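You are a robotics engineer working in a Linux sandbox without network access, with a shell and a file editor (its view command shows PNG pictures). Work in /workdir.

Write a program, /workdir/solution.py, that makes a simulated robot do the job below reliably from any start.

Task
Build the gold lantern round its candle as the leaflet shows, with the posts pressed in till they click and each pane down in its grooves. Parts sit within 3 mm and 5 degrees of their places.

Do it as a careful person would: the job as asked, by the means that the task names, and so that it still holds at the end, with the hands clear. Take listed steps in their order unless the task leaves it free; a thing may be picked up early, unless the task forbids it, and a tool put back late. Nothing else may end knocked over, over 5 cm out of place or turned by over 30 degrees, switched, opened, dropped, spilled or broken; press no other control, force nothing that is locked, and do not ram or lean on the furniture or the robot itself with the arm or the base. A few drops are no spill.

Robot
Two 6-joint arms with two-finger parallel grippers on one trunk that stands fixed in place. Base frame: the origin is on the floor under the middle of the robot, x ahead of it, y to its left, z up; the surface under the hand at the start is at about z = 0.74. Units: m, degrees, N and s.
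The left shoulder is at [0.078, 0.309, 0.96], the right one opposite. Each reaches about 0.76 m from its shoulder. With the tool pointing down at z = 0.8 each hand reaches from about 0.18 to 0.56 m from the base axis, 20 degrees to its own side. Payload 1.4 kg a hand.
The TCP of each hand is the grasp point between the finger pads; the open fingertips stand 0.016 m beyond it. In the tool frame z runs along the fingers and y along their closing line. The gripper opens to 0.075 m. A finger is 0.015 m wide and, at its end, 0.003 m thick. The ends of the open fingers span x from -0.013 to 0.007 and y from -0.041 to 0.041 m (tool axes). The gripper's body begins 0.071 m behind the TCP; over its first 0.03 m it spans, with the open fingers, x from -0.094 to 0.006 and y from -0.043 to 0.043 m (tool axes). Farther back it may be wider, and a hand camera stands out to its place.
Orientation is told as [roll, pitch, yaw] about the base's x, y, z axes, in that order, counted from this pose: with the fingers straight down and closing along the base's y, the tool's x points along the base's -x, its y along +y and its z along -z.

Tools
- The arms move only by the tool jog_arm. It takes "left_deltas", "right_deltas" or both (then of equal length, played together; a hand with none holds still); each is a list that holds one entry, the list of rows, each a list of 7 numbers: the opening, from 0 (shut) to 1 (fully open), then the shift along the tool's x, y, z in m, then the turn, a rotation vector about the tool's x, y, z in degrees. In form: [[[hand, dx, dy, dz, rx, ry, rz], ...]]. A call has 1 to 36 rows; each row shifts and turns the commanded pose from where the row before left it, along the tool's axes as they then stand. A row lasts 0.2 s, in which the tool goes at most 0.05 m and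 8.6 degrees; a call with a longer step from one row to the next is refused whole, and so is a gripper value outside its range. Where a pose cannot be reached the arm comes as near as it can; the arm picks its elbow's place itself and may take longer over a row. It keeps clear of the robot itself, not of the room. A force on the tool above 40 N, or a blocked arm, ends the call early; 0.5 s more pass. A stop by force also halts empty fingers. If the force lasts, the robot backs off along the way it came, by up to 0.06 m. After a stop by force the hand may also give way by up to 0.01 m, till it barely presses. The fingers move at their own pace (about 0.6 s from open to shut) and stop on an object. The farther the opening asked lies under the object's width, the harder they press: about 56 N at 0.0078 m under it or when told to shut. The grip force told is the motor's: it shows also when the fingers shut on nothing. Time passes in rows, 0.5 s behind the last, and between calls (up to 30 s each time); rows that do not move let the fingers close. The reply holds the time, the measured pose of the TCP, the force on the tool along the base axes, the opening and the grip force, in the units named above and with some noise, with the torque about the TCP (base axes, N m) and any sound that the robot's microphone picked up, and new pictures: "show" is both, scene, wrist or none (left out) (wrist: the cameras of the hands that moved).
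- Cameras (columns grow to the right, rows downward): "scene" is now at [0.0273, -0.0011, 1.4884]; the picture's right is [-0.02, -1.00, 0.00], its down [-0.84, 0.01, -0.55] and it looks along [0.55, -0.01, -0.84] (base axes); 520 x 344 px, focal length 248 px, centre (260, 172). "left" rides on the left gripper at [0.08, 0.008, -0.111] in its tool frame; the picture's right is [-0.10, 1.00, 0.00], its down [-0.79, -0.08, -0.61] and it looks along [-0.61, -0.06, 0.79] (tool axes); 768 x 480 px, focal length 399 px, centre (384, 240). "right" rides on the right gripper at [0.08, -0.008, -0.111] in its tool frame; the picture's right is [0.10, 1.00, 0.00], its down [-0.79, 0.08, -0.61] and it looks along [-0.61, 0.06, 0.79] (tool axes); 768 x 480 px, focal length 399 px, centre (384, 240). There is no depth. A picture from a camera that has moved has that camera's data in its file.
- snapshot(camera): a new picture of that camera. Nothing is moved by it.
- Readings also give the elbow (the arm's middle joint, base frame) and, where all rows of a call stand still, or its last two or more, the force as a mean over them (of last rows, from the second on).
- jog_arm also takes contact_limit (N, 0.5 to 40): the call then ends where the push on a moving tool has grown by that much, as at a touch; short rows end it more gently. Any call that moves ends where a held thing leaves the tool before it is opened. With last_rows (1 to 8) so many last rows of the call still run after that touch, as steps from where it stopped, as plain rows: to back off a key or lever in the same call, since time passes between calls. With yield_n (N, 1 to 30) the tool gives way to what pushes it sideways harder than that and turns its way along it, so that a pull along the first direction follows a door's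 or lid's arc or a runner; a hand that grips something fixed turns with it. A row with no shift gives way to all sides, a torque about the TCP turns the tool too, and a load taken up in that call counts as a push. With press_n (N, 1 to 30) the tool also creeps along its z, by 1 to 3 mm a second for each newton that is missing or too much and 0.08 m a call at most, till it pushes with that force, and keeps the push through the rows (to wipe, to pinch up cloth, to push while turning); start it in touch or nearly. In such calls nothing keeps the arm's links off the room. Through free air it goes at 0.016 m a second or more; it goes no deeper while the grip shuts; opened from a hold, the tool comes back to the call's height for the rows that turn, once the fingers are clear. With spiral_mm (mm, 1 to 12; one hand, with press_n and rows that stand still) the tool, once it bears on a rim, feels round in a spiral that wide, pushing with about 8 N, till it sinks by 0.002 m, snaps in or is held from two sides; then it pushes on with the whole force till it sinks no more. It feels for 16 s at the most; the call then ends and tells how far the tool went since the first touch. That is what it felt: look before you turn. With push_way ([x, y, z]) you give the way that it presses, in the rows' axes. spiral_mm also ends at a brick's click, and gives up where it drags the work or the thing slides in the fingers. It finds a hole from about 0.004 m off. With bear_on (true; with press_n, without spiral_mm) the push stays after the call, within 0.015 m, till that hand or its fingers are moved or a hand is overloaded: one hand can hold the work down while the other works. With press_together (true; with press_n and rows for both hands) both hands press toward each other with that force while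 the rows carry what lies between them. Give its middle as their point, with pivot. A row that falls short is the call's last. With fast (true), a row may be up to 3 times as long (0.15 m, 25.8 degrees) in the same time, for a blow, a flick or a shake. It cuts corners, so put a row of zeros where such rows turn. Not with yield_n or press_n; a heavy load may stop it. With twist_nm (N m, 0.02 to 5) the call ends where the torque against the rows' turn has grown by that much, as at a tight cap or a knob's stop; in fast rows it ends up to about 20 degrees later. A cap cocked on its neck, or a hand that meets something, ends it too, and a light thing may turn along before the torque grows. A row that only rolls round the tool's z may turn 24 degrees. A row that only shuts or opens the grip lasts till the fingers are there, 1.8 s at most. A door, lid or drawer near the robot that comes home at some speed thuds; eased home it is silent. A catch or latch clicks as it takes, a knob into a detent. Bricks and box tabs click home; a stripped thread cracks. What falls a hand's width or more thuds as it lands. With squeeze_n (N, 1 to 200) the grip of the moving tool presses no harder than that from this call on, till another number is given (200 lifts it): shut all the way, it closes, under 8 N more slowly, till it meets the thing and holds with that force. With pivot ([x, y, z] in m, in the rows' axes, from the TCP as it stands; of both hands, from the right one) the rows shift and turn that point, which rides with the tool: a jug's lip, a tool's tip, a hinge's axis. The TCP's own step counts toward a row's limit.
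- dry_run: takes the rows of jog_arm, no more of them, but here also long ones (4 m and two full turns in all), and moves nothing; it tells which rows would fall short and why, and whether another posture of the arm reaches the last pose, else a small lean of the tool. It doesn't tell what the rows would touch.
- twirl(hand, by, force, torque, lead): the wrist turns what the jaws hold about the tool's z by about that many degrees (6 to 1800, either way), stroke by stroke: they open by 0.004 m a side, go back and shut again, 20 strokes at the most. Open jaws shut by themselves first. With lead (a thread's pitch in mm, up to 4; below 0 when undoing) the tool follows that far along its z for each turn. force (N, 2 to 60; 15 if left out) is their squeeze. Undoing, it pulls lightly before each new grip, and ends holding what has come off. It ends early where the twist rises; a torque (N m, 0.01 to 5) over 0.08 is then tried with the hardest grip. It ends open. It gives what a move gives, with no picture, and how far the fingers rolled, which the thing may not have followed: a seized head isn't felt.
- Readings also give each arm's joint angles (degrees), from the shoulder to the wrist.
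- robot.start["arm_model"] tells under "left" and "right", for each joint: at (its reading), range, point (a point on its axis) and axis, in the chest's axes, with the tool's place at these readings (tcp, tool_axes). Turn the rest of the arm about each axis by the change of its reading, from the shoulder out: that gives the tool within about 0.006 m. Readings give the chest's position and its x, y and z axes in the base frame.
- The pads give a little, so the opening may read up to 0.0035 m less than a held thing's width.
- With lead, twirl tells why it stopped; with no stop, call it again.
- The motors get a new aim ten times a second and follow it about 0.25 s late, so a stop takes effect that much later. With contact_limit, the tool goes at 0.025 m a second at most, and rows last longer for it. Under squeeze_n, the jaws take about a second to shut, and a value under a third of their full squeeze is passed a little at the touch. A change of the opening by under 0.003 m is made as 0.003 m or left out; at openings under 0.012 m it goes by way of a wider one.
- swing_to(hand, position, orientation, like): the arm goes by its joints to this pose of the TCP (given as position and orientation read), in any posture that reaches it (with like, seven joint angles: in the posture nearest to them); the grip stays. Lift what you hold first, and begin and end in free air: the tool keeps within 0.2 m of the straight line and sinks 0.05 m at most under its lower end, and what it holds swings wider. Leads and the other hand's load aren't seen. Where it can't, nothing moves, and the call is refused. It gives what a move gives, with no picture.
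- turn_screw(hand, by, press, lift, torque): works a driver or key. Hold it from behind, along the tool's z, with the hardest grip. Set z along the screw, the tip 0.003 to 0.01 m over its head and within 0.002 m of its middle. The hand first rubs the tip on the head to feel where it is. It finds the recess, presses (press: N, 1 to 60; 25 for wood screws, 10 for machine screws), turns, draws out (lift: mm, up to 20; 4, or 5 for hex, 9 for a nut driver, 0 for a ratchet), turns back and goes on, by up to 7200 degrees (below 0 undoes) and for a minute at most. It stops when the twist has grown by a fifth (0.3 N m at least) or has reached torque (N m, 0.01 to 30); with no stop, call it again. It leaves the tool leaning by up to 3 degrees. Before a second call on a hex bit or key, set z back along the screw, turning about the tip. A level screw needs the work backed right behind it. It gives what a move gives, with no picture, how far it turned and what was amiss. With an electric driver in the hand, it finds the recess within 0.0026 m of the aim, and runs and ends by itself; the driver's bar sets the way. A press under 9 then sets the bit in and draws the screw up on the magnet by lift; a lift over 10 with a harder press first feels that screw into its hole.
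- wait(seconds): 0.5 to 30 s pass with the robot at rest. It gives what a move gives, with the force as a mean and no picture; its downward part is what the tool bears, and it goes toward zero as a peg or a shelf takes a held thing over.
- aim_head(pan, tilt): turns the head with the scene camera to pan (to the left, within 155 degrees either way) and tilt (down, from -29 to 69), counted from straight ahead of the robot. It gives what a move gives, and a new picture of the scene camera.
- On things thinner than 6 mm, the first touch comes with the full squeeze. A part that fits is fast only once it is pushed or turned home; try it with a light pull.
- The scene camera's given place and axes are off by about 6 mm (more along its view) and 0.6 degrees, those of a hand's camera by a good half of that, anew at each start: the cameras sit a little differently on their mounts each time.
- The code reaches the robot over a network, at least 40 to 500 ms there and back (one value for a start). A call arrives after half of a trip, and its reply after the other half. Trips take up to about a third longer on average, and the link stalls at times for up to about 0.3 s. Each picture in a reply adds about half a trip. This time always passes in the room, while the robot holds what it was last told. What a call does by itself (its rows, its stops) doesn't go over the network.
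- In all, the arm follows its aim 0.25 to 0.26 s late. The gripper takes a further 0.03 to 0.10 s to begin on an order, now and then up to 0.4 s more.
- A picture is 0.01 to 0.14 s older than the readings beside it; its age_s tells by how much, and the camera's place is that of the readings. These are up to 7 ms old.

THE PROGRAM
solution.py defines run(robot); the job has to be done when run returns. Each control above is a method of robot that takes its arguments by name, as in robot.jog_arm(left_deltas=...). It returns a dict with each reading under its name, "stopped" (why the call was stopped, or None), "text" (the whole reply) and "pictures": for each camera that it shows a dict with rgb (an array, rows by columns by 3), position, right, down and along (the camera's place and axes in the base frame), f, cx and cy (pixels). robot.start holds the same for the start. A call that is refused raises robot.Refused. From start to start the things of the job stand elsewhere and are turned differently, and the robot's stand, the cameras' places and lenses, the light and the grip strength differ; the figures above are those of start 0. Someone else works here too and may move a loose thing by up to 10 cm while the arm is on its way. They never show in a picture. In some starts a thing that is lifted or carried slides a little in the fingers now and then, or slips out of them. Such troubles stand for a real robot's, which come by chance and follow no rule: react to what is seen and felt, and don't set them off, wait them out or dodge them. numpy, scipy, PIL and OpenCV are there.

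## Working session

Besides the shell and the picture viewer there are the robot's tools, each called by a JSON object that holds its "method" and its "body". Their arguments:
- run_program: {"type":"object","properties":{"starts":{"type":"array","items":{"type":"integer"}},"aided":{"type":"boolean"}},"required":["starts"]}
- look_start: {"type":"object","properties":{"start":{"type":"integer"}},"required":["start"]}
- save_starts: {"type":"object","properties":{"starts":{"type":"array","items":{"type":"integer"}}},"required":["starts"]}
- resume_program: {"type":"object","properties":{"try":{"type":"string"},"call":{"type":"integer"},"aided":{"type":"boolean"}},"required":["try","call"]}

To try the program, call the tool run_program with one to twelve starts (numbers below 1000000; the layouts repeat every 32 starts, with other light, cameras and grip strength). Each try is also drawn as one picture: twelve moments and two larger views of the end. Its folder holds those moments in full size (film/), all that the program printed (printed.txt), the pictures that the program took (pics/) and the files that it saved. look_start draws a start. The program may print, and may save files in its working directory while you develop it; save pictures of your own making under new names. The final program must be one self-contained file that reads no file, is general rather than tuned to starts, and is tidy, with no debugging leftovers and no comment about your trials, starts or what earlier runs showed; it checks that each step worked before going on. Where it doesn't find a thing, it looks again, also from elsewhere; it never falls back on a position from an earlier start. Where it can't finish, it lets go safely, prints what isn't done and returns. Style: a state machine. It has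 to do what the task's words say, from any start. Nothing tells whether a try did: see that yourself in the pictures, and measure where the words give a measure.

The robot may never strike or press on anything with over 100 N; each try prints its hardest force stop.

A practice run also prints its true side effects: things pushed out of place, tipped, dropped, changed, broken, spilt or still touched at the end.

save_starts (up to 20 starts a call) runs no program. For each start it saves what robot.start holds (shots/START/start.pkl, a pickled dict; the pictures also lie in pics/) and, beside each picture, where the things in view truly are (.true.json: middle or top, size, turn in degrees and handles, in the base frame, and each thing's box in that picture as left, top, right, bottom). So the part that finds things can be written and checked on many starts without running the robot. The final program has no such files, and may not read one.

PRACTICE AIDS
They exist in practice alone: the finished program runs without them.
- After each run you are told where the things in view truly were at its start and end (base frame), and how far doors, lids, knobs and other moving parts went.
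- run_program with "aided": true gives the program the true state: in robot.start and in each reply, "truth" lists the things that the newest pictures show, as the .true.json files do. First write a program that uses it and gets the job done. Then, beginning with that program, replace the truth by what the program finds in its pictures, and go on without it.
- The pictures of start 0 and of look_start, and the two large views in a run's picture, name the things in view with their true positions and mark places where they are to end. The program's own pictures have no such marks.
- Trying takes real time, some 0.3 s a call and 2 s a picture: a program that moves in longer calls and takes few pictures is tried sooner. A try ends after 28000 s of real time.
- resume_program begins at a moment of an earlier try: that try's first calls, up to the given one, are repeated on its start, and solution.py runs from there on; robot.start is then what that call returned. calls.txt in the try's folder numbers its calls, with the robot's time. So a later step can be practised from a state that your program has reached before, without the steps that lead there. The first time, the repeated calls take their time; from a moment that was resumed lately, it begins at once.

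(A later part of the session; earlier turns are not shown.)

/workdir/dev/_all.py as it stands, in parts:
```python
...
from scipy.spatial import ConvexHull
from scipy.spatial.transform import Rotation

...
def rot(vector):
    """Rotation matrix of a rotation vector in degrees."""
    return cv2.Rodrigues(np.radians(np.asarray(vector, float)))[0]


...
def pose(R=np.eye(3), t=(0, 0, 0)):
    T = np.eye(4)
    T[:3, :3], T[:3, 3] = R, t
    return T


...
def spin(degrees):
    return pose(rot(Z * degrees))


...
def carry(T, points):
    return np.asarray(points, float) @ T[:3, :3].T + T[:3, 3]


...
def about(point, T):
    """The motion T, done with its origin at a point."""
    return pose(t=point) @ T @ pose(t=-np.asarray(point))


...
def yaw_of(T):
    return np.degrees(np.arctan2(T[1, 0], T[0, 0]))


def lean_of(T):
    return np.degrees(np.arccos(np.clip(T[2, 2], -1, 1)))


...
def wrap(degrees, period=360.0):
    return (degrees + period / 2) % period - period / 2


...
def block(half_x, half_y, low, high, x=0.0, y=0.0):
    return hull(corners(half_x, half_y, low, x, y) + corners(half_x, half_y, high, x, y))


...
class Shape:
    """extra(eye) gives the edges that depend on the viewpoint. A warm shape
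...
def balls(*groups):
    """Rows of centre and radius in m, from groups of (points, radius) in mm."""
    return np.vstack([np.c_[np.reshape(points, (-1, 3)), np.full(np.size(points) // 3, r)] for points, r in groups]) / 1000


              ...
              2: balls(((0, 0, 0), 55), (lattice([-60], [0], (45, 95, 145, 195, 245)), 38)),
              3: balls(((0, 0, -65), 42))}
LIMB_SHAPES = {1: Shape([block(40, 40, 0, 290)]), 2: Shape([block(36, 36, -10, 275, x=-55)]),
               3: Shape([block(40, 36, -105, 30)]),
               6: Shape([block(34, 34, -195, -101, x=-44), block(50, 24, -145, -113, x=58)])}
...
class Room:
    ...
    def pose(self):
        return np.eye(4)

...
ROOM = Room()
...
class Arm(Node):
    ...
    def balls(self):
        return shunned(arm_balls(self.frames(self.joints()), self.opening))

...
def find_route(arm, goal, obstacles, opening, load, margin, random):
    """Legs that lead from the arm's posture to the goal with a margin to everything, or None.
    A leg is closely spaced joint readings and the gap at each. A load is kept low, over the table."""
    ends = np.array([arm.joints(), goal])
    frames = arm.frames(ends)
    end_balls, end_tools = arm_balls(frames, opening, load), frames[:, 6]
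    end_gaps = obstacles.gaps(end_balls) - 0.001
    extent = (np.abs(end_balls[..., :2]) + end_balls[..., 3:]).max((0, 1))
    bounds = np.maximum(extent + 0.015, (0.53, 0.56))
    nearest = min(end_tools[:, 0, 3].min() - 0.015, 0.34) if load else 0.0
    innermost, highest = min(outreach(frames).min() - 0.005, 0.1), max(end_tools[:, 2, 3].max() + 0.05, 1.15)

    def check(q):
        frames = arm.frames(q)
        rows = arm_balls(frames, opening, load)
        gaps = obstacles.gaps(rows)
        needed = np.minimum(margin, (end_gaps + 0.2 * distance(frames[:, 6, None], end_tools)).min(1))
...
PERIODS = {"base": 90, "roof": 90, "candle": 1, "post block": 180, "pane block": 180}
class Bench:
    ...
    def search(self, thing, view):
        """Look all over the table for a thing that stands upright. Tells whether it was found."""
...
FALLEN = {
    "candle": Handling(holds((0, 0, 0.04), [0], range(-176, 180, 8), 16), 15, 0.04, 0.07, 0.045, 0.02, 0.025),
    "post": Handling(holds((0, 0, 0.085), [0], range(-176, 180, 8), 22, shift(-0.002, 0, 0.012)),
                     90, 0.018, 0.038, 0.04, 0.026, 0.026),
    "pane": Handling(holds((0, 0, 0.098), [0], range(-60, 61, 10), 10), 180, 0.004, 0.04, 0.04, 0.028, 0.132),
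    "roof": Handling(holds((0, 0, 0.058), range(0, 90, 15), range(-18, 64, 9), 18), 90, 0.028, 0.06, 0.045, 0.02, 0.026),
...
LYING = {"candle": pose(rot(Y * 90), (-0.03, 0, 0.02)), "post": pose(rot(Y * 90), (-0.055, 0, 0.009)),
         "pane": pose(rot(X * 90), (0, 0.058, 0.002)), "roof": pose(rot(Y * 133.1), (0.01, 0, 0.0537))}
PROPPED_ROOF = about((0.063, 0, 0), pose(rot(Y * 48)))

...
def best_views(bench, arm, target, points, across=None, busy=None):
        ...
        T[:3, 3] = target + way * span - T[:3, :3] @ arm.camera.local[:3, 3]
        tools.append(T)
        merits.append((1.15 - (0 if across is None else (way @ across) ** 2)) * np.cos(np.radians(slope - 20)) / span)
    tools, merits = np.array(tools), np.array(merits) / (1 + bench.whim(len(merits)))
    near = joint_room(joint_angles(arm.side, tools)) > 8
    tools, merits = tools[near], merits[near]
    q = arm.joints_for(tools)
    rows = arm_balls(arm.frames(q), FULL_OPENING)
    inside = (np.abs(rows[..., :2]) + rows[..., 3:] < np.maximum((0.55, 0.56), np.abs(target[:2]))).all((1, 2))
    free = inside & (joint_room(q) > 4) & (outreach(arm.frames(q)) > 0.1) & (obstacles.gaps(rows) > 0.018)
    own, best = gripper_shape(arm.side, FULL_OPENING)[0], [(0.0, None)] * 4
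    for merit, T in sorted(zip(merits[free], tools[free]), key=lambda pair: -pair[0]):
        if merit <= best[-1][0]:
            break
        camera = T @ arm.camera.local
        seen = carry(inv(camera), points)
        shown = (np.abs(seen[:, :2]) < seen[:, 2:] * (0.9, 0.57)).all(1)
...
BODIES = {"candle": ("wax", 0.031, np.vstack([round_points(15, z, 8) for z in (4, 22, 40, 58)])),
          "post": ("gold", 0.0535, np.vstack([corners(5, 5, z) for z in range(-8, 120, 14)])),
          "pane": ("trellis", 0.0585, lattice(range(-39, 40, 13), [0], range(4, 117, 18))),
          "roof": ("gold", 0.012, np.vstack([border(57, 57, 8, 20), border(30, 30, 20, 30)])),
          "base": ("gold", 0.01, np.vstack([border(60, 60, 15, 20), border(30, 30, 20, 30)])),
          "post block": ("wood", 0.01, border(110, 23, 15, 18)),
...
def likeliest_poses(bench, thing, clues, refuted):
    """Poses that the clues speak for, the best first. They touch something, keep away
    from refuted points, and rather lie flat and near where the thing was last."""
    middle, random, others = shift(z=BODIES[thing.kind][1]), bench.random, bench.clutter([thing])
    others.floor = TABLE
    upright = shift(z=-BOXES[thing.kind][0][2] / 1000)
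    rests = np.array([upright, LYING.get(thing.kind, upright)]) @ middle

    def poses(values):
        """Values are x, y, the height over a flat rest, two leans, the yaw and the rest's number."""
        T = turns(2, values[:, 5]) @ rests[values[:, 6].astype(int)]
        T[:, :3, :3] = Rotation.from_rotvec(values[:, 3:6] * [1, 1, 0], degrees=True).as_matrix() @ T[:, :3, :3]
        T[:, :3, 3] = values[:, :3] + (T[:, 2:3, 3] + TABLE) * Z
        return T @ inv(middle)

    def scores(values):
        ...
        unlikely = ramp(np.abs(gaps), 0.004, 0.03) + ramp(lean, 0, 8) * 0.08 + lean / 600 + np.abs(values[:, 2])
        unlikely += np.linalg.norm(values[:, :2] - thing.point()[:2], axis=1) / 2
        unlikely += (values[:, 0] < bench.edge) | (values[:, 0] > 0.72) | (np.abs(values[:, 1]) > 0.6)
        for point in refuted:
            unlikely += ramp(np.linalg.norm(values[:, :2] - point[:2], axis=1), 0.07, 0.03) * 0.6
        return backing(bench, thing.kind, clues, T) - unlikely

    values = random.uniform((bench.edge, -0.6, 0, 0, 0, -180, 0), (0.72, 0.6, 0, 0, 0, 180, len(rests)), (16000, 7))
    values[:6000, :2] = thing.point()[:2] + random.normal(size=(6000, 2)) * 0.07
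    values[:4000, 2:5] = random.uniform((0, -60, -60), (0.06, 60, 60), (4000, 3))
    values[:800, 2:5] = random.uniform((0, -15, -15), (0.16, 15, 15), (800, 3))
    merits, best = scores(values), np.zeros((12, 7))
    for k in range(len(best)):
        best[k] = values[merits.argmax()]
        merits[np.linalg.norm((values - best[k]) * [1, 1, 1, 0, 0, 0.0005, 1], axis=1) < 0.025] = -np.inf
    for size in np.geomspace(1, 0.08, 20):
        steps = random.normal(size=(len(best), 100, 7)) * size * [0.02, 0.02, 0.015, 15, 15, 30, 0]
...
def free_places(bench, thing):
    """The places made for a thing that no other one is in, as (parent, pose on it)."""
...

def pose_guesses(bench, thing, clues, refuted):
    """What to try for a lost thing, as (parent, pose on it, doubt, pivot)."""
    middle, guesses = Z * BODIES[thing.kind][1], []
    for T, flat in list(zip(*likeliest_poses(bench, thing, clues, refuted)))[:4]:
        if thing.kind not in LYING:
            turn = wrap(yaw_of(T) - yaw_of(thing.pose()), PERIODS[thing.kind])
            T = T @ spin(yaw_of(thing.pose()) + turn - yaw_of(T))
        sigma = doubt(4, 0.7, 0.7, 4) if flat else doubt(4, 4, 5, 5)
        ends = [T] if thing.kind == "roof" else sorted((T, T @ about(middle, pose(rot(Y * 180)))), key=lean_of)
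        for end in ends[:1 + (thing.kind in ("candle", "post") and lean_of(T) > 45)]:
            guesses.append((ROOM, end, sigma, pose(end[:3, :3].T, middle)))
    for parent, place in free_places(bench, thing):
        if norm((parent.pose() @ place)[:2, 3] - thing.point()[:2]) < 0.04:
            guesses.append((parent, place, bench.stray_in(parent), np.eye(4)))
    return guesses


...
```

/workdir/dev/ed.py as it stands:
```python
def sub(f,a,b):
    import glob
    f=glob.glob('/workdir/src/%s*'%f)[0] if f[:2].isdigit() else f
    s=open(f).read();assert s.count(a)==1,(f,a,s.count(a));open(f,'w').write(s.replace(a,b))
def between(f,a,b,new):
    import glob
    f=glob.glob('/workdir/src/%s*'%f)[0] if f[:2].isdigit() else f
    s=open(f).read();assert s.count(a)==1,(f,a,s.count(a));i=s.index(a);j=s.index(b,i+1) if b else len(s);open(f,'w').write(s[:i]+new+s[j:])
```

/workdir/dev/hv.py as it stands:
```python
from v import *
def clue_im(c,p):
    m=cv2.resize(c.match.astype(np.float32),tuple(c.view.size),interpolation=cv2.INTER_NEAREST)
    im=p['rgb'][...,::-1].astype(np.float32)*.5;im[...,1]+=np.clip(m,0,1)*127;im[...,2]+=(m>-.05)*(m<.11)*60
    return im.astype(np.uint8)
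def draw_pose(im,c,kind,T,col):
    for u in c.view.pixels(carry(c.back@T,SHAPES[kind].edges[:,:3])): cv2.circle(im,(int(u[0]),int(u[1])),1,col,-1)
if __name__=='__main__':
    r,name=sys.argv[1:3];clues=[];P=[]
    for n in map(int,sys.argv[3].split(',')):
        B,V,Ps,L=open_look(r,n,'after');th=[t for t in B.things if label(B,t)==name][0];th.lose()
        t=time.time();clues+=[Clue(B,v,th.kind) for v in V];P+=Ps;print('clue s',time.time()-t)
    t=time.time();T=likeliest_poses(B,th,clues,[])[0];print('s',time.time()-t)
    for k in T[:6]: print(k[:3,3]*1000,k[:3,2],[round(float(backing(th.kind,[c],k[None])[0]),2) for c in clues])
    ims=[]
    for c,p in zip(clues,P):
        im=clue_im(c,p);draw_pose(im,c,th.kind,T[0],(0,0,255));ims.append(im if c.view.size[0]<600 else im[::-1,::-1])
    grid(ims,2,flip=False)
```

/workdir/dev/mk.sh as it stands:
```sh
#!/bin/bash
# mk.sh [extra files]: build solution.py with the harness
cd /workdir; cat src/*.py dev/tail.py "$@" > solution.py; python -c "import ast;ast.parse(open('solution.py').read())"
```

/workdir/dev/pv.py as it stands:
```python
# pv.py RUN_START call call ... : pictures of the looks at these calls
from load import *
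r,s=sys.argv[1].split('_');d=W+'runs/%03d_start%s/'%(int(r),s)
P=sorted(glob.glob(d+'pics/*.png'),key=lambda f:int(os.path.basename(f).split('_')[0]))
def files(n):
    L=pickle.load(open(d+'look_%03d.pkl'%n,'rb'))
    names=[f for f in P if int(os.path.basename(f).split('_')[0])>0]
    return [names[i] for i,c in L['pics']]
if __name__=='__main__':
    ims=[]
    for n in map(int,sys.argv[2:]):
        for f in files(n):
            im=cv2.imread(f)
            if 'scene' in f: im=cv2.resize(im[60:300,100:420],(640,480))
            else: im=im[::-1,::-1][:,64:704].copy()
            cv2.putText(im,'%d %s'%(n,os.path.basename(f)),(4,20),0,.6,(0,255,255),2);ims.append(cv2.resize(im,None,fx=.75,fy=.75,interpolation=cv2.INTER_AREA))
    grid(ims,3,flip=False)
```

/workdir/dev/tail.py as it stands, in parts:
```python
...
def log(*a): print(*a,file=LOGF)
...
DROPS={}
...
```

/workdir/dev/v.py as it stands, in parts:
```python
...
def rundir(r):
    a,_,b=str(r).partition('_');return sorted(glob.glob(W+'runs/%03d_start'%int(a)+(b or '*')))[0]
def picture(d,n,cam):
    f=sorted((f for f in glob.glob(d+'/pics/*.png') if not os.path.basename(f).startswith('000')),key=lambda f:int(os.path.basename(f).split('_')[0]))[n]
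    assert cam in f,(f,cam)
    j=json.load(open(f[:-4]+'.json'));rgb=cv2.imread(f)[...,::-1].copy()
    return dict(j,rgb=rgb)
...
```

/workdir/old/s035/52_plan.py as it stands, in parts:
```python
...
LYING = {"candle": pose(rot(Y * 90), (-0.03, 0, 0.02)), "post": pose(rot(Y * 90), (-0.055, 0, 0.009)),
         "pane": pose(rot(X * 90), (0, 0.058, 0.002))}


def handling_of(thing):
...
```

View /workdir/view/a.png

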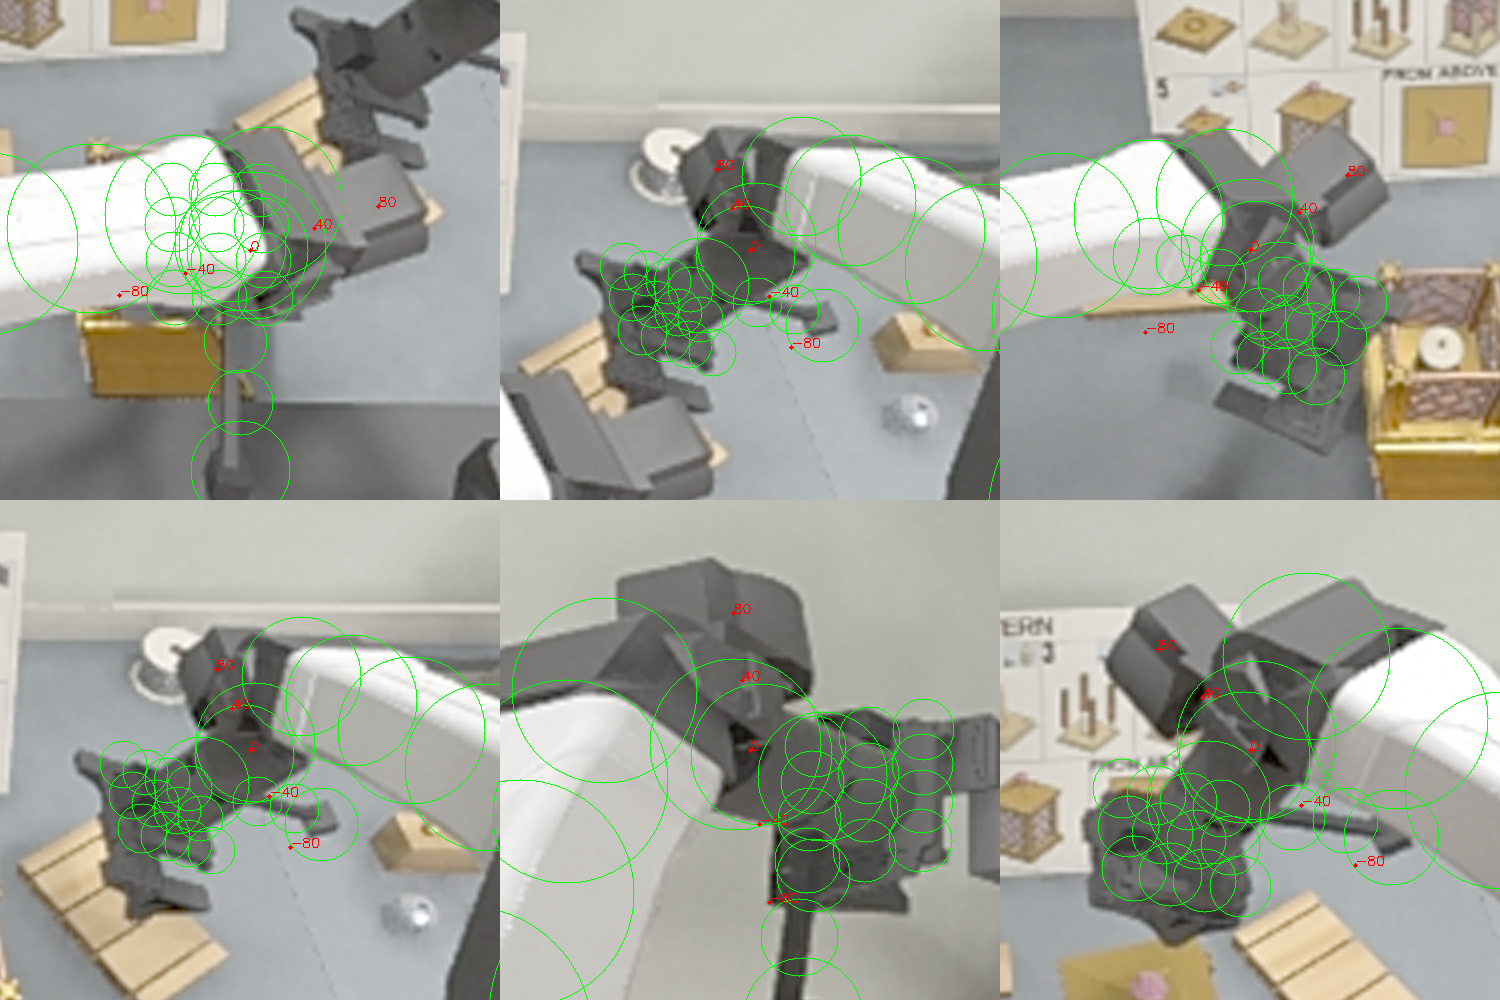

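```bash
cd /workdir/dev; cat > e.py <<'E'
from ed import *
sub('26','3: balls(((0, 0, -65), 42))}','3: balls(((0, 0, -65), 42), ((66, 0, -74), 38))}')
sub('26','3: Shape([block(40, 36, -105, 30)]),','3: Shape([block(40, 36, -105, 30), block(30, 30, -104, -44, x=66)]),')
sub('44','(0.53, 0.56)','(0.57, 0.56)')
sub('52','np.maximum((0.55, 0.56)','np.maximum((0.58, 0.56)')
sub('52','''(0, 0.058, 0.002)), "roof": pose(rot(Y * 133.1), (0.01, 0, 0.0537))}
''','''(0, 0.058, 0.002))}
UPSET_ROOF = [pose(rot(Y * 133.1), (0.01, 0, 0.0537)), pose(rot(Y * 143), (0.01, 0, 0.0615)) @ spin(45)]
''')
sub('58','''    rests = np.array([upright, LYING.get(thing.kind, upright)]) @ middle
''','''    rests = np.array([upright] + (UPSET_ROOF if thing is bench.roof else [LYING.get(thing.kind, upright)])) @ middle
''')
sub('58','''    values[:6000, :2]''','''    values[:, 6] //= 1
    values[:6000, :2]''')
between('58','def pose_guesses','        sigma = doubt','''def pose_guesses(bench, thing, clues, refuted):
    """What to try for a lost thing, as (parent, pose on it, doubt, pivot)."""
    middle, guesses, taken = Z * BODIES[thing.kind][1], [], []
    for T, flat in zip(*likeliest_poses(bench, thing, clues, refuted)):
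        body = carry(T, BODIES[thing.kind][2] / 1000)
        if len(taken) == 6 or any(cdist(body, other).min(1).mean() < 0.004 for other in taken):
            continue
        taken.append(body)
        if thing.kind not in FALLEN:
            turn = wrap(yaw_of(T) - yaw_of(thing.pose()), PERIODS[thing.kind])
            T = T @ spin(yaw_of(thing.pose()) + turn - yaw_of(T))
''')
sub('00','from scipy.spatial.transform','from scipy.spatial.distance import cdist\nfrom scipy.spatial.transform')
E
python e.py; ls ../runs/041_start22/pics | head -12 | tr '\n' ' '; cat hv3.py
```

```text
665_right.json 665_right.png 666_scene.json 666_scene.png 667_scene.json 667_scene.png 668_scene.json 668_scene.png 669_scene.json 669_scene.png 674_scene.json 674_scene.png from hv import *
r,name=sys.argv[1:3];clues=[]
for n in map(int,sys.argv[3].split(',')):
    B,V,Ps,L=open_look(r,n+5000,'before');th=[t for t in B.things if label(B,t)==name][0]
    t=time.time();clues+=[Clue(B,v) for v in V]
t=time.time();T,fl=likeliest_poses(B,th,clues,[]);print('s',time.time()-t)
for k,f in zip(T[:6],fl): print(k[:3,3]*1000,k[:3,2],f,[round(float(backing(B,th.kind,[c],k[None])[0]),2) for c in clues])
for g in pose_guesses(B,th,clues,[]):
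    s=B.belief.save();th.put(*g);f=B.fit(V);print(th.point()*1000,th.pose()[:3,2],yaw_of(th.pose()),f.count(th),f.share(th));B.belief.restore(s)
```

```bash
cd /workdir/dev; cat > e.py <<'E'
from ed import *
between('/workdir/dev/v.py','def picture(d','    assert cam','''def pic_files(d):
    import re
    F=sorted(glob.glob(d+'/pics/*.png'),key=lambda f:int(os.path.basename(f).split('_')[0]))
    m=re.search(r'pics (\\d+) real',open(d+'/printed.txt').read())
    return F[-int(m.group(1)):] if m else [f for f in F if not os.path.basename(f).startswith('000')]
def picture(d,n,cam):
    f=pic_files(d)[n]
''')
between('/workdir/dev/pv.py','from load','def files','''from v import *
d=rundir(sys.argv[1])+'/'
''')
sub('/workdir/dev/pv.py',"[f for f in P if int(os.path.basename(f).split('_')[0])>0]","pic_files(d)")
E
python e.py; cat hv.py | head -5; python hv3.py 41_22 roof 45; python hv3.py 41_22 roof 53; python pv.py 41_22 20 27 122 128 131 133 && echo ok
```

```text
from v import *
def clue_im(c,p):
    m=cv2.resize(c.match.astype(np.float32),tuple(c.view.size),interpolation=cv2.INTER_NEAREST)
    im=p['rgb'][...,::-1].astype(np.float32)*.5;im[...,1]+=np.clip(m,0,1)*127;im[...,2]+=(m>-.05)*(m<.11)*60
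    return im.astype(np.uint8)
s 1.4965064525604248
[372.4  145.93 802.75] [-0.36  0.57 -0.74] False [0.88, -0.04, 0.71]
[379.24 146.77 801.5 ] [-0.31  0.51 -0.8 ] True [0.58, -0.11, 0.68]
[366.52 140.41 801.5 ] [-0.26  0.54 -0.8 ] True [0.52, 0.03, 0.59]
[371.37 148.72 803.47] [-0.37  0.56 -0.74] False [0.85, -0.04, 0.72]
[376.85 156.34 793.7 ] [-0.52  0.51 -0.68] True [0.82, -0.34, 0.54]
[364.34 138.29 801.5 ] [-0.24  0.55 -0.8 ] True [0.59, -0.07, 0.52]
[368.65 153.65 801.51] [-0.01  0.59 -0.81] -140.20696144462977 264 0.9507575757575758
[367.04 152.36 801.48] [-0.01  0.59 -0.81] -140.02677925212353 270 0.9481481481481482
[371.16 152.07 802.13] [-0.08  0.6  -0.8 ] -132.88185602798362 288 0.4652777777777778
[375.72 152.94 793.63] [-0.53  0.5  -0.69] -42.81323803347454 260 0.28846153846153844
[374.84 146.71 801.2 ] [-0.12  0.59 -0.8 ] -128.32821004311614 280 0.41785714285714287
[376.41 148.58 801.17] [-0.35  0.49 -0.8 ] -105.36943244768702 249 0.30522088353413657
s 1.5262670516967773
[373.01 145.66 801.5 ] [-0.32  0.51 -0.8 ] True [0.58, -0.01, 0.67]
[392.8  154.23 793.7 ] [-0.49  0.54 -0.68] True [0.78, -0.06, 0.68]
[376.02 145.08 795.09] [-0.42  0.51 -0.75] False [0.93, -0.02, 0.73]
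[393.16 153.82 801.5 ] [ 0.02  0.6  -0.8 ] True [0.21, -0.25, 0.41]
[388.72 155.1  793.7 ] [-0.49  0.54 -0.68] True [0.78, -0.16, 0.55]
[386.93 156.43 793.7 ] [-0.52  0.51 -0.68] True [0.81, -0.08, 0.56]
[393.55 154.08 793.83] [-0.46  0.57 -0.68] -52.12525582423483 300 0.39
[386.5  147.14 793.89] [-0.42  0.61 -0.67] -54.18476478089782 286 0.38461538461538464
[370.95 143.15 801.46] [-0.25  0.54 -0.8 ] -115.77741747519025 279 0.36200716845878134
[383.82 144.85 790.72] [-0.4   0.58 -0.71] -37.10578988674128 288 0.3645833333333333
[370.43 142.48 801.26] [-0.25  0.55 -0.8 ] -116.02797245710354 268 0.3358208955223881
[384.8  146.28 793.86] [-0.41  0.61 -0.68] -55.17704518596783 285 0.37543859649122807
ok
```

View /workdir/view/a.png

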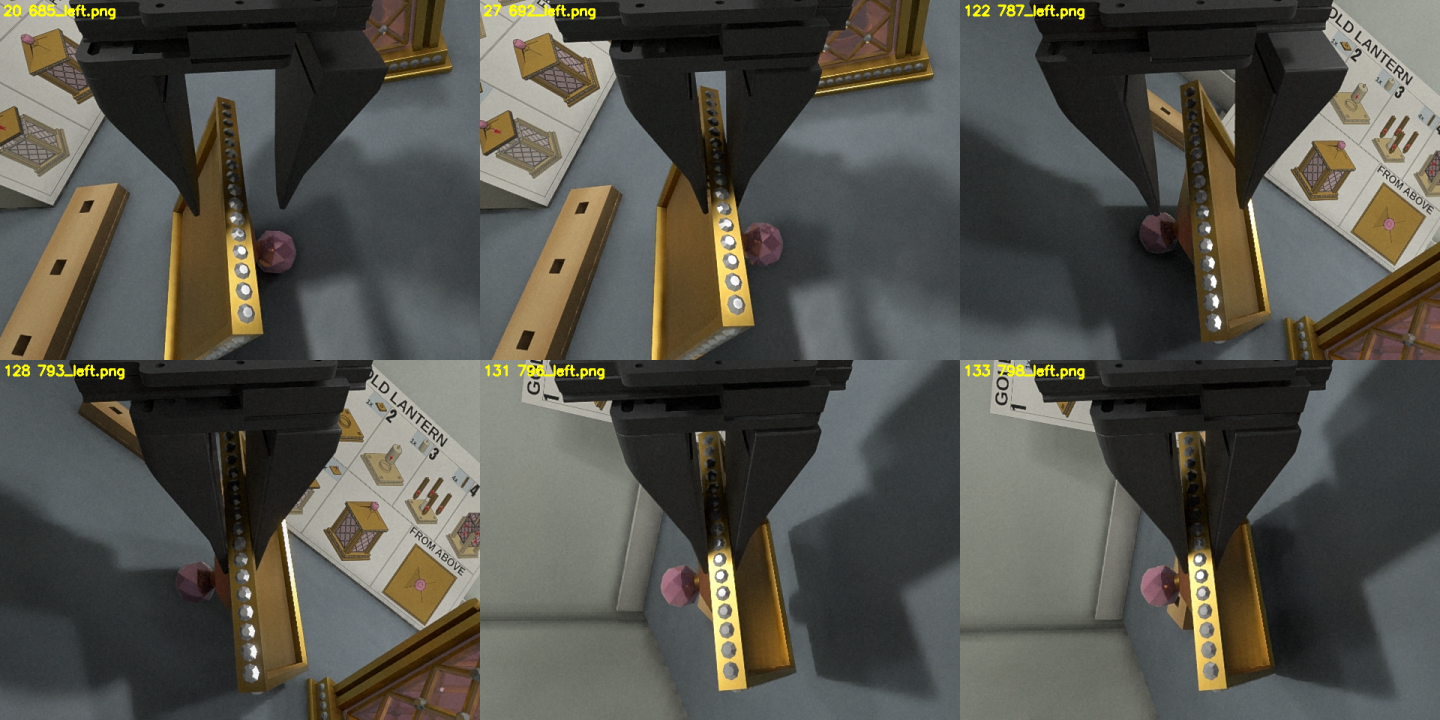

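```bash
cd /workdir/dev; cat > e.py <<'E'
from ed import *
between('58','        ends = [T] if','    for parent, place in free_places(bench, thing):\n        if norm','''        variants = sorted((T, T @ about(middle, pose(rot(Y * 180)))), key=lean_of)
        if thing is bench.roof:
            variants = [about(carry(T, middle), spin(turn)) @ T for turn in (0, -22, 22)]
        elif thing.kind not in ("candle", "post") or lean_of(T) < 45:
            variants = variants[:1]
        guesses += [(ROOM, T, sigma, pose(T[:3, :3].T, middle)) for T in variants]
''')
E
python e.py; python hv3.py 41_22 roof 53 | tail -18 | awk '{print $NF}' | cut -c1-4 | tr '\n' ' '
cat > x_drop.py <<'E'
_run=run
def run(robot):
    r=np.random.default_rng(int(robot.start['pictures']['scene']['rgb'].sum()))
    for k,n in (('candle',1),('post',4),('pane',4),('roof',1)):
        DROPS[k]=[]
        for i in range(n): DROPS[k]+=[r.uniform(.1,1),None] if r.random()<{'candle':.7,'post':.6,'pane':.4,'roof':1}[k] else [None]
    log('DROPS',DROPS);_run(robot)
E
./mk.sh dev/x_drop.py
```

```text
0.39 0.35 0.24 0.38 0.29 0.25 0.36 0.95 0.24 0.36 0.48 0.34 0.33 0.94 0.30 0.37 0.29 0.27 
```

{"method": "run_program", "body": {"starts": [1,3,8,13,17,26], "aided": true}}

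```text
start 1: the program ran to its end; ended at 1215 s after 892 calls; force stops 0; side effects: none; picture: runs/042_start1/film.png
truly, at the start (base frame, m): lantern base middle [0.438, 0.1, 0.754], turned 64.0 degrees; lantern candle middle [0.606, 0.085, 0.78], turned 72.0 degrees; lantern roof middle [0.429, 0.366, 0.776], turned -68.0 degrees; trellis pane middle [0.366, -0.253, 0.804], turned -123.0 degrees; trellis pane middle [0.408, -0.28, 0.804], turned -123.0 degrees; trellis pane middle [0.45, -0.307, 0.804], turned -123.0 degrees; trellis pane middle [0.492, -0.335, 0.804], turned -123.0 degrees; lantern post middle [0.649, 0.358, 0.813], turned -87.0 degrees; lantern post middle [0.652, 0.298, 0.813], turned -87.0 degrees; lantern post middle [0.655, 0.238, 0.813], turned -87.0 degrees; lantern post middle [0.658, 0.178, 0.813], turned -87.0 degrees; slotted block middle [0.429, -0.294, 0.753], turned -123.0 degrees; large crystal ball middle [0.56, -0.575, 0.757], turned -90.0 degrees; cross arm middle [0.425, -0.725, 0.761], turned -90.0 degrees
truly, at the end (base frame, m): lantern base middle [0.37, -0.059, 0.754], turned 93.0 degrees; lantern candle middle [0.37, -0.058, 0.8], turned 61.0 degrees; lantern roof middle [0.429, 0.366, 0.776], turned -68.0 degrees; trellis pane middle [0.366, -0.253, 0.804], turned -123.0 degrees; trellis pane middle [0.381, -0.108, 0.908], turned -174.0 degrees; trellis pane middle [0.367, -0.011, 0.818], turned -177.0 degrees; trellis pane middle [0.417, -0.057, 0.818], turned -87.0 degrees; lantern post middle [0.324, -0.109, 0.814], turned -177.0 degrees; lantern post middle [0.42, -0.104, 0.814], turned -86.0 degrees; lantern post middle [0.415, -0.008, 0.814], turned -86.0 degrees; lantern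 post middle [0.319, -0.013, 0.814], turned -176.0 degrees; slotted block middle [0.429, -0.294, 0.753], turned -123.0 degrees; large crystal ball middle [0.56, -0.575, 0.757], turned -90.0 degrees
49 set_candle Trouble: dropped on purpose
The candle has slipped out of the fingers.
97 find Trouble: the candle is not found
140 find Trouble: the candle is not found
211 set_post Trouble: dropped on purpose
The post has slipped out of the fingers.
289 set_post Trouble: the post is not seen where it should be
331 set_post Trouble: dropped on purpose
The post has slipped out of the fingers.
393 set_post Trouble: dropped on purpose
The post has slipped out of the fingers.
803 set_pane Trouble: dropped on purpose
The pane has slipped out of the fingers.
828 set_pane Trouble: no hand can reach the pane to slide it
840 set_pane Trouble: no hand can reach the pane to slide it
848 set_pane Trouble: no hand can reach the pane to slide it
855 set_pane Trouble: no hand can reach the pane to slide it
862 set_pane Trouble: no hand can reach the pane to slide it
869 set_pane Trouble: no hand can reach the pane to slide it
878 set_pane Trouble: no hand can reach the pane to slide it
885 set_pane Trouble: no hand can reach the pane to slide it
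892 set_pane Trouble: no hand can reach the pane to slide it
Not done: pane (2), roof (1)
calls 892 pics 306 real s 1165 cpu 285

start 3: the program ran to its end; ended at 838 s after 625 calls; force stops 0; side effects: none; picture: runs/042_start3/film.png
truly, at the start (base frame, m): lantern base middle [0.373, -0.08, 0.754], turned -56.0 degrees; lantern candle middle [0.355, 0.156, 0.78], turned 177.0 degrees; lantern roof middle [0.327, 0.303, 0.776], turned 42.0 degrees; trellis pane middle [0.376, -0.289, 0.804], turned -77.0 degrees; trellis pane middle [0.425, -0.278, 0.804], turned -77.0 degrees; trellis pane middle [0.474, -0.267, 0.804], turned -77.0 degrees; trellis pane middle [0.523, -0.256, 0.804], turned -77.0 degrees; lantern post middle [0.507, 0.376, 0.813], turned -94.0 degrees; lantern post middle [0.503, 0.316, 0.813], turned -94.0 degrees; lantern post middle [0.499, 0.256, 0.813], turned -94.0 degrees; lantern post middle [0.495, 0.196, 0.813], turned -94.0 degrees; slotted block middle [0.449, -0.272, 0.753], turned -77.0 degrees; post block middle [0.501, 0.286, 0.75], turned -94.0 degrees
truly, at the end (base frame, m): lantern base middle [0.329, -0.052, 0.754], turned -87.0 degrees; lantern candle middle [0.328, -0.052, 0.8], turned -176.0 degrees; lantern roof middle [0.327, 0.303, 0.776], turned 42.0 degrees; trellis pane middle [0.376, -0.05, 0.818], turned 93.0 degrees; trellis pane middle [0.326, -0.004, 0.818], turned 3.0 degrees; trellis pane middle [0.468, -0.246, 0.794], turned -77.0 degrees; trellis pane middle [0.525, -0.255, 0.804], turned -77.0 degrees; lantern post middle [0.379, -0.098, 0.814], turned -87.0 degrees; lantern post middle [0.283, -0.103, 0.814], turned -177.0 degrees; lantern post middle [0.374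, -0.002, 0.814], turned -87.0 degrees; lantern post middle [0.278, -0.007, 0.814], turned -177.0 degrees; slotted block middle [0.449, -0.272, 0.753], turned -77.0 degrees; large crystal ball middle [0.41, -0.575, 0.757], turned -90.0 degrees; post block middle [0.5, 0.286, 0.75], turned -94.0 degrees; crystal drop middle [0.49, -0.605, 0.776], turned -90.0 degrees; small crystal ball middle [0.41, -0.66, 0.755], turned -90.0 degrees
46 set_candle Trouble: dropped on purpose
The candle has slipped out of the fingers.
113 set_post Trouble: dropped on purpose
The post has slipped out of the fingers.
231 set_post Trouble: dropped on purpose
The post has slipped out of the fingers.
515 set_pane Trouble: dropped on purpose
The pane has slipped out of the fingers.
551 set_pane Trouble: no hand can reach the pane to slide it
574 set_pane Trouble: no hand can reach the pane to slide it
588 set_pane Trouble: no hand can reach the pane to slide it
595 set_pane Trouble: no hand can reach the pane to slide it
601 set_pane Trouble: no hand can reach the pane to slide it
607 set_pane Trouble: no hand can reach the pane to slide it
613 set_pane Trouble: no hand can reach the pane to slide it
619 set_pane Trouble: no hand can reach the pane to slide it
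625 set_pane Trouble: no hand can reach the pane to slide it
Not done: pane (2), roof (1)
calls 625 pics 207 real s 806 cpu 138

start 8: the program ran to its end; ended at 2302 s after 1572 calls; force stops 0; side effects: none; picture: runs/042_start8/film.png
truly, at the start (base frame, m): lantern base middle [0.421, -0.203, 0.754], turned -19.0 degrees; lantern candle middle [0.278, -0.224, 0.78], turned 179.0 degrees; lantern roof middle [0.299, 0.032, 0.776], turned 76.0 degrees; trellis pane middle [0.34, -0.391, 0.804], turned -98.0 degrees; trellis pane middle [0.39, -0.398, 0.804], turned -98.0 degrees; trellis pane middle [0.439, -0.406, 0.804], turned -98.0 degrees; trellis pane middle [0.489, -0.413, 0.804], turned -98.0 degrees; lantern post middle [0.463, 0.275, 0.813], turned -98.0 degrees; lantern post middle [0.455, 0.216, 0.813], turned -98.0 degrees; lantern post middle [0.447, 0.156, 0.813], turned -98.0 degrees; lantern post middle [0.439, 0.097, 0.813], turned -98.0 degrees; slotted block middle [0.415, -0.402, 0.753], turned -98.0 degrees; post block middle [0.451, 0.186, 0.75], turned -98.0 degrees; large crystal ball middle [0.46, -0.675, 0.757], turned -90.0 degrees; cross arm middle [0.325, -0.825, 0.761], turned -90.0 degrees; small crystal ball middle [0.46, -0.76, 0.755], turned -90.0 degrees
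truly, at the end (base frame, m): lantern base middle [0.324, -0.127, 0.754], turned -12.0 degrees; lantern candle middle [0.323, -0.127, 0.8], turned 177.0 degrees; lantern roof middle [0.298, 0.032, 0.776], turned 76.0 degrees; trellis pane middle [0.34, -0.391, 0.804], turned -98.0 degrees; trellis pane middle [0.39, -0.398, 0.804], turned -98.0 degrees; trellis pane middle [0.439, -0.406, 0.804], turned -98.0 degrees; trellis pane middle [0.489, -0.413, 0.804], turned -98.0 degrees; lantern post middle [0.463, 0.275, 0.813], turned -98.0 degrees; lantern post middle [0.267, -0.164, 0.814], turned 169.0 degrees; lantern post middle [0.383, 0.062, 0.749], turned -11.0 degrees; lantern post middle [0.361, -0.184, 0.814], turned -103.0 degrees; slotted block middle [0.415, -0.402, 0.753], turned -98.0 degrees; post block middle [0.451, 0.186, 0.75], turned -98.0 degrees; large crystal ball middle [0.46, -0.675, 0.757], turned -90.0 degrees
46 set_candle Trouble: dropped on purpose
The candle has slipped out of the fingers.
115 set_post Trouble: dropped on purpose
The post has slipped out of the fingers.
199 set_post Trouble: dropped on purpose
The post has slipped out of the fingers.
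285 set_post Trouble: dropped on purpose
The post has slipped out of the fingers.
433 set_post Trouble: no hand can take a post to its place
564 set_post Trouble: no hand can take a post to its place
697 set_post Trouble: no hand can take a post to its place
839 set_post Trouble: no hand can take a post to its place
990 set_post Trouble: no hand can take a post to its place
1135 set_post Trouble: no hand can take a post to its place
1284 set_post Trouble: no hand can take a post to its place
1425 set_post Trouble: no hand can take a post to its place
1570 set_post Trouble: no hand can take a post to its place
Not done: post (2), pane (4), roof (1)
calls 1572 pics 277 real s 2083 cpu 536

start 13: the program ran to its end; ended at 927 s after 754 calls; force stops 0; side effects: none; picture: runs/042_start13/film.png
truly, at the start (base frame, m): lantern base middle [0.321, -0.185, 0.754], turned 135.0 degrees; lantern candle middle [0.51, -0.165, 0.78], turned 15.0 degrees; lantern roof middle [0.253, 0.055, 0.776], turned -3.0 degrees; trellis pane middle [0.352, -0.437, 0.804], turned -72.0 degrees; trellis pane middle [0.399, -0.422, 0.804], turned -72.0 degrees; trellis pane middle [0.447, -0.407, 0.804], turned -72.0 degrees; trellis pane middle [0.494, -0.392, 0.804], turned -72.0 degrees; lantern post middle [0.474, 0.258, 0.813], turned -119.0 degrees; lantern post middle [0.445, 0.206, 0.813], turned -119.0 degrees; lantern post middle [0.416, 0.153, 0.813], turned -119.0 degrees; lantern post middle [0.388, 0.101, 0.813], turned -119.0 degrees; large crystal ball middle [0.41, -0.675, 0.757], turned -90.0 degrees; slotted block middle [0.423, -0.414, 0.753], turned -72.0 degrees; post block middle [0.431, 0.179, 0.75], turned -119.0 degrees; cross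 arm middle [0.275, -0.825, 0.761], turned -90.0 degrees; small crystal ball middle [0.41, -0.76, 0.755], turned -90.0 degrees
truly, at the end (base frame, m): lantern base middle [0.327, -0.133, 0.754], turned -177.0 degrees; lantern candle middle [0.326, -0.133, 0.8], turned 17.0 degrees; lantern roof middle [0.326, -0.133, 0.908], turned 3.0 degrees; trellis pane middle [0.374, -0.131, 0.818], turned 92.0 degrees; trellis pane middle [0.324, -0.085, 0.818], turned 2.0 degrees; trellis pane middle [0.328, -0.181, 0.818], turned 2.0 degrees; trellis pane middle [0.278, -0.135, 0.818], turned 93.0 degrees; lantern post middle [0.277, -0.087, 0.814], turned -87.0 degrees; lantern post middle [0.372, -0.083, 0.814], turned -177.0 degrees; lantern post middle [0.281, -0.183, 0.814], turned 94.0 degrees; lantern post middle [0.377, -0.179, 0.814], turned -87.0 degrees; slotted block middle [0.423, -0.414, 0.753], turned -72.0 degrees; post block middle [0.43, 0.18, 0.75], turned -118.0 degrees; large crystal ball middle [0.41, -0.675, 0.757], turned -90.0 degrees; crystal drop middle [0.49, -0.705, 0.776], turned -90.0 degrees
76 set_post Trouble: dropped on purpose
The post has slipped out of the fingers.
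259 set_post Trouble: dropped on purpose
The post has slipped out of the fingers.
590 set_pane Trouble: dropped on purpose
The pane has slipped out of the fingers.
690 set_roof Trouble: dropped on purpose
The roof has slipped out of the fingers.
The lantern is built.
calls 754 pics 186 real s 910 cpu 120

start 17: the program ran to its end; ended at 403 s after 253 calls; force stops 0; side effects: none; picture: runs/042_start17/film.png
truly, at the start (base frame, m): lantern base middle [0.452, -0.073, 0.754], turned -122.0 degrees; lantern candle middle [0.507, 0.149, 0.78], turned 38.0 degrees; lantern roof middle [0.36, 0.329, 0.776], turned -41.0 degrees; trellis pane middle [0.442, -0.258, 0.804], turned -107.0 degrees; trellis pane middle [0.49, -0.273, 0.804], turned -107.0 degrees; trellis pane middle [0.538, -0.287, 0.804], turned -107.0 degrees; trellis pane middle [0.585, -0.301, 0.804], turned -107.0 degrees; lantern post middle [0.548, 0.406, 0.813], turned -95.0 degrees; lantern post middle [0.542, 0.346, 0.813], turned -95.0 degrees; lantern post middle [0.537, 0.287, 0.813], turned -95.0 degrees; lantern post middle [0.531, 0.227, 0.813], turned -95.0 degrees; large crystal ball middle [0.51, -0.575, 0.757], turned -90.0 degrees; cross arm middle [0.375, -0.725, 0.761], turned -90.0 degrees; slotted block middle [0.514, -0.28, 0.753], turned -107.0 degrees; small crystal ball middle [0.51, -0.66, 0.755], turned -90.0 degrees; post block middle [0.539, 0.316, 0.75], turned -95.0 degrees
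truly, at the end (base frame, m): lantern base middle [0.369, -0.053, 0.754], turned -86.0 degrees; lantern candle middle [0.369, -0.054, 0.8], turned -93.0 degrees; lantern roof middle [0.36, 0.329, 0.776], turned -41.0 degrees; trellis pane middle [0.442, -0.258, 0.804], turned -107.0 degrees; trellis pane middle [0.49, -0.273, 0.804], turned -107.0 degrees; trellis pane middle [0.538, -0.287, 0.804], turned -107.0 degrees; trellis pane middle [0.585, -0.301, 0.804], turned -107.0 degrees; lantern post middle [0.42, -0.098, 0.814], turned -177.0 degrees; lantern post middle [0.324, -0.104, 0.814], turned -177.0 degrees; lantern post middle [0.596, 0.231, 0.749], turned -76.0 degrees; lantern post middle [0.531, 0.227, 0.813], turned -95.0 degrees; slotted block middle [0.514, -0.28, 0.753], turned -107.0 degrees; large crystal ball middle [0.51, -0.575, 0.757], turned -90.0 degrees; post block middle [0.539, 0.317, 0.75], turned -95.0 degrees; cross arm middle [0.375, -0.725, 0.761], turned -90.0 degrees; small crystal ball middle [0.51, -0.66, 0.755], turned -90.0 degrees
52 set_candle Trouble: dropped on purpose
The candle has slipped out of the fingers.
223 set_post Trouble: dropped on purpose
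The post has slipped out of the fingers.
227 find Trouble: the left arm did not get there: None
230 find Trouble: the left arm did not get there: None
233 find Trouble: the left arm did not get there: None
236 find Trouble: the left arm did not get there: None
239 find Trouble: the left arm did not get there: None
242 find Trouble: the left arm did not get there: None
245 find Trouble: the left arm did not get there: None
248 find Trouble: the left arm did not get there: None
251 find Trouble: the left arm did not get there: None
Trouble: the left arm did not get there: None
Not done: post (2), pane (4), roof (1)
calls 253 pics 52 real s 326 cpu 34

start 26: the program ran to its end; ended at 1060 s after 696 calls; force stops 0; side effects: none; picture: runs/042_start26/film.png
truly, at the start (base frame, m): lantern base middle [0.538, 0.018, 0.754], turned 93.0 degrees; lantern candle middle [0.502, -0.11, 0.78], turned 179.0 degrees; lantern roof middle [0.417, 0.283, 0.776], turned -59.0 degrees; trellis pane middle [0.395, -0.279, 0.804], turned -73.0 degrees; trellis pane middle [0.443, -0.265, 0.804], turned -73.0 degrees; trellis pane middle [0.491, -0.251, 0.804], turned -73.0 degrees; trellis pane middle [0.539, -0.236, 0.804], turned -73.0 degrees; lantern post middle [0.572, 0.411, 0.813], turned -91.0 degrees; lantern post middle [0.57, 0.351, 0.813], turned -91.0 degrees; lantern post middle [0.569, 0.291, 0.813], turned -91.0 degrees; lantern post middle [0.568, 0.231, 0.813], turned -91.0 degrees; slotted block middle [0.467, -0.258, 0.753], turned -73.0 degrees; large crystal ball middle [0.56, -0.575, 0.757], turned -90.0 degrees; cross arm middle [0.425, -0.725, 0.761], turned -90.0 degrees; post block middle [0.57, 0.321, 0.75], turned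 -91.0 degrees
truly, at the end (base frame, m): lantern base middle [0.375, -0.055, 0.754], turned 77.0 degrees; lantern candle middle [0.374, -0.054, 0.8], turned -178.0 degrees; lantern roof middle [0.416, 0.282, 0.776], turned -59.0 degrees; trellis pane middle [0.386, -0.008, 0.818], turned -12.0 degrees; trellis pane middle [0.488, 0.094, 0.742], turned -22.0 degrees; trellis pane middle [0.491, -0.251, 0.804], turned -73.0 degrees; trellis pane middle [0.539, -0.236, 0.804], turned -73.0 degrees; lantern post middle [0.432, -0.018, 0.814], turned -13.0 degrees; lantern post middle [0.411, -0.112, 0.814], turned -102.0 degrees; lantern post middle [0.318, -0.091, 0.814], turned 167.0 degrees; lantern post middle [0.339, 0.003, 0.814], turned 168.0 degrees; slotted block middle [0.467, -0.258, 0.753], turned -73.0 degrees; post block middle [0.569, 0.321, 0.75], turned -91.0 degrees; large crystal ball middle [0.56, -0.575, 0.757], turned -90.0 degrees
12 site_base Trouble: the base is not seen where it should be
135 set_post Trouble: dropped on purpose
The post has slipped out of the fingers.
169 set_post Trouble: the post is not seen where it should be
246 set_post Trouble: dropped on purpose
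The post has slipped out of the fingers.
318 set_post Trouble: dropped on purpose
The post has slipped out of the fingers.
607 set_pane Trouble: dropped on purpose
The pane has slipped out of the fingers.
639 set_pane Trouble: no hand can reach the pane to slide it
651 set_pane Trouble: no hand can reach the pane to slide it
659 set_pane Trouble: no hand can reach the pane to slide it
666 set_pane Trouble: no hand can reach the pane to slide it
672 set_pane Trouble: no hand can reach the pane to slide it
678 set_pane Trouble: no hand can reach the pane to slide it
684 set_pane Trouble: no hand can reach the pane to slide it
690 set_pane Trouble: no hand can reach the pane to slide it
696 set_pane Trouble: no hand can reach the pane to slide it
Not done: pane (3), roof (1)
calls 696 pics 226 real s 909 cpu 149
```

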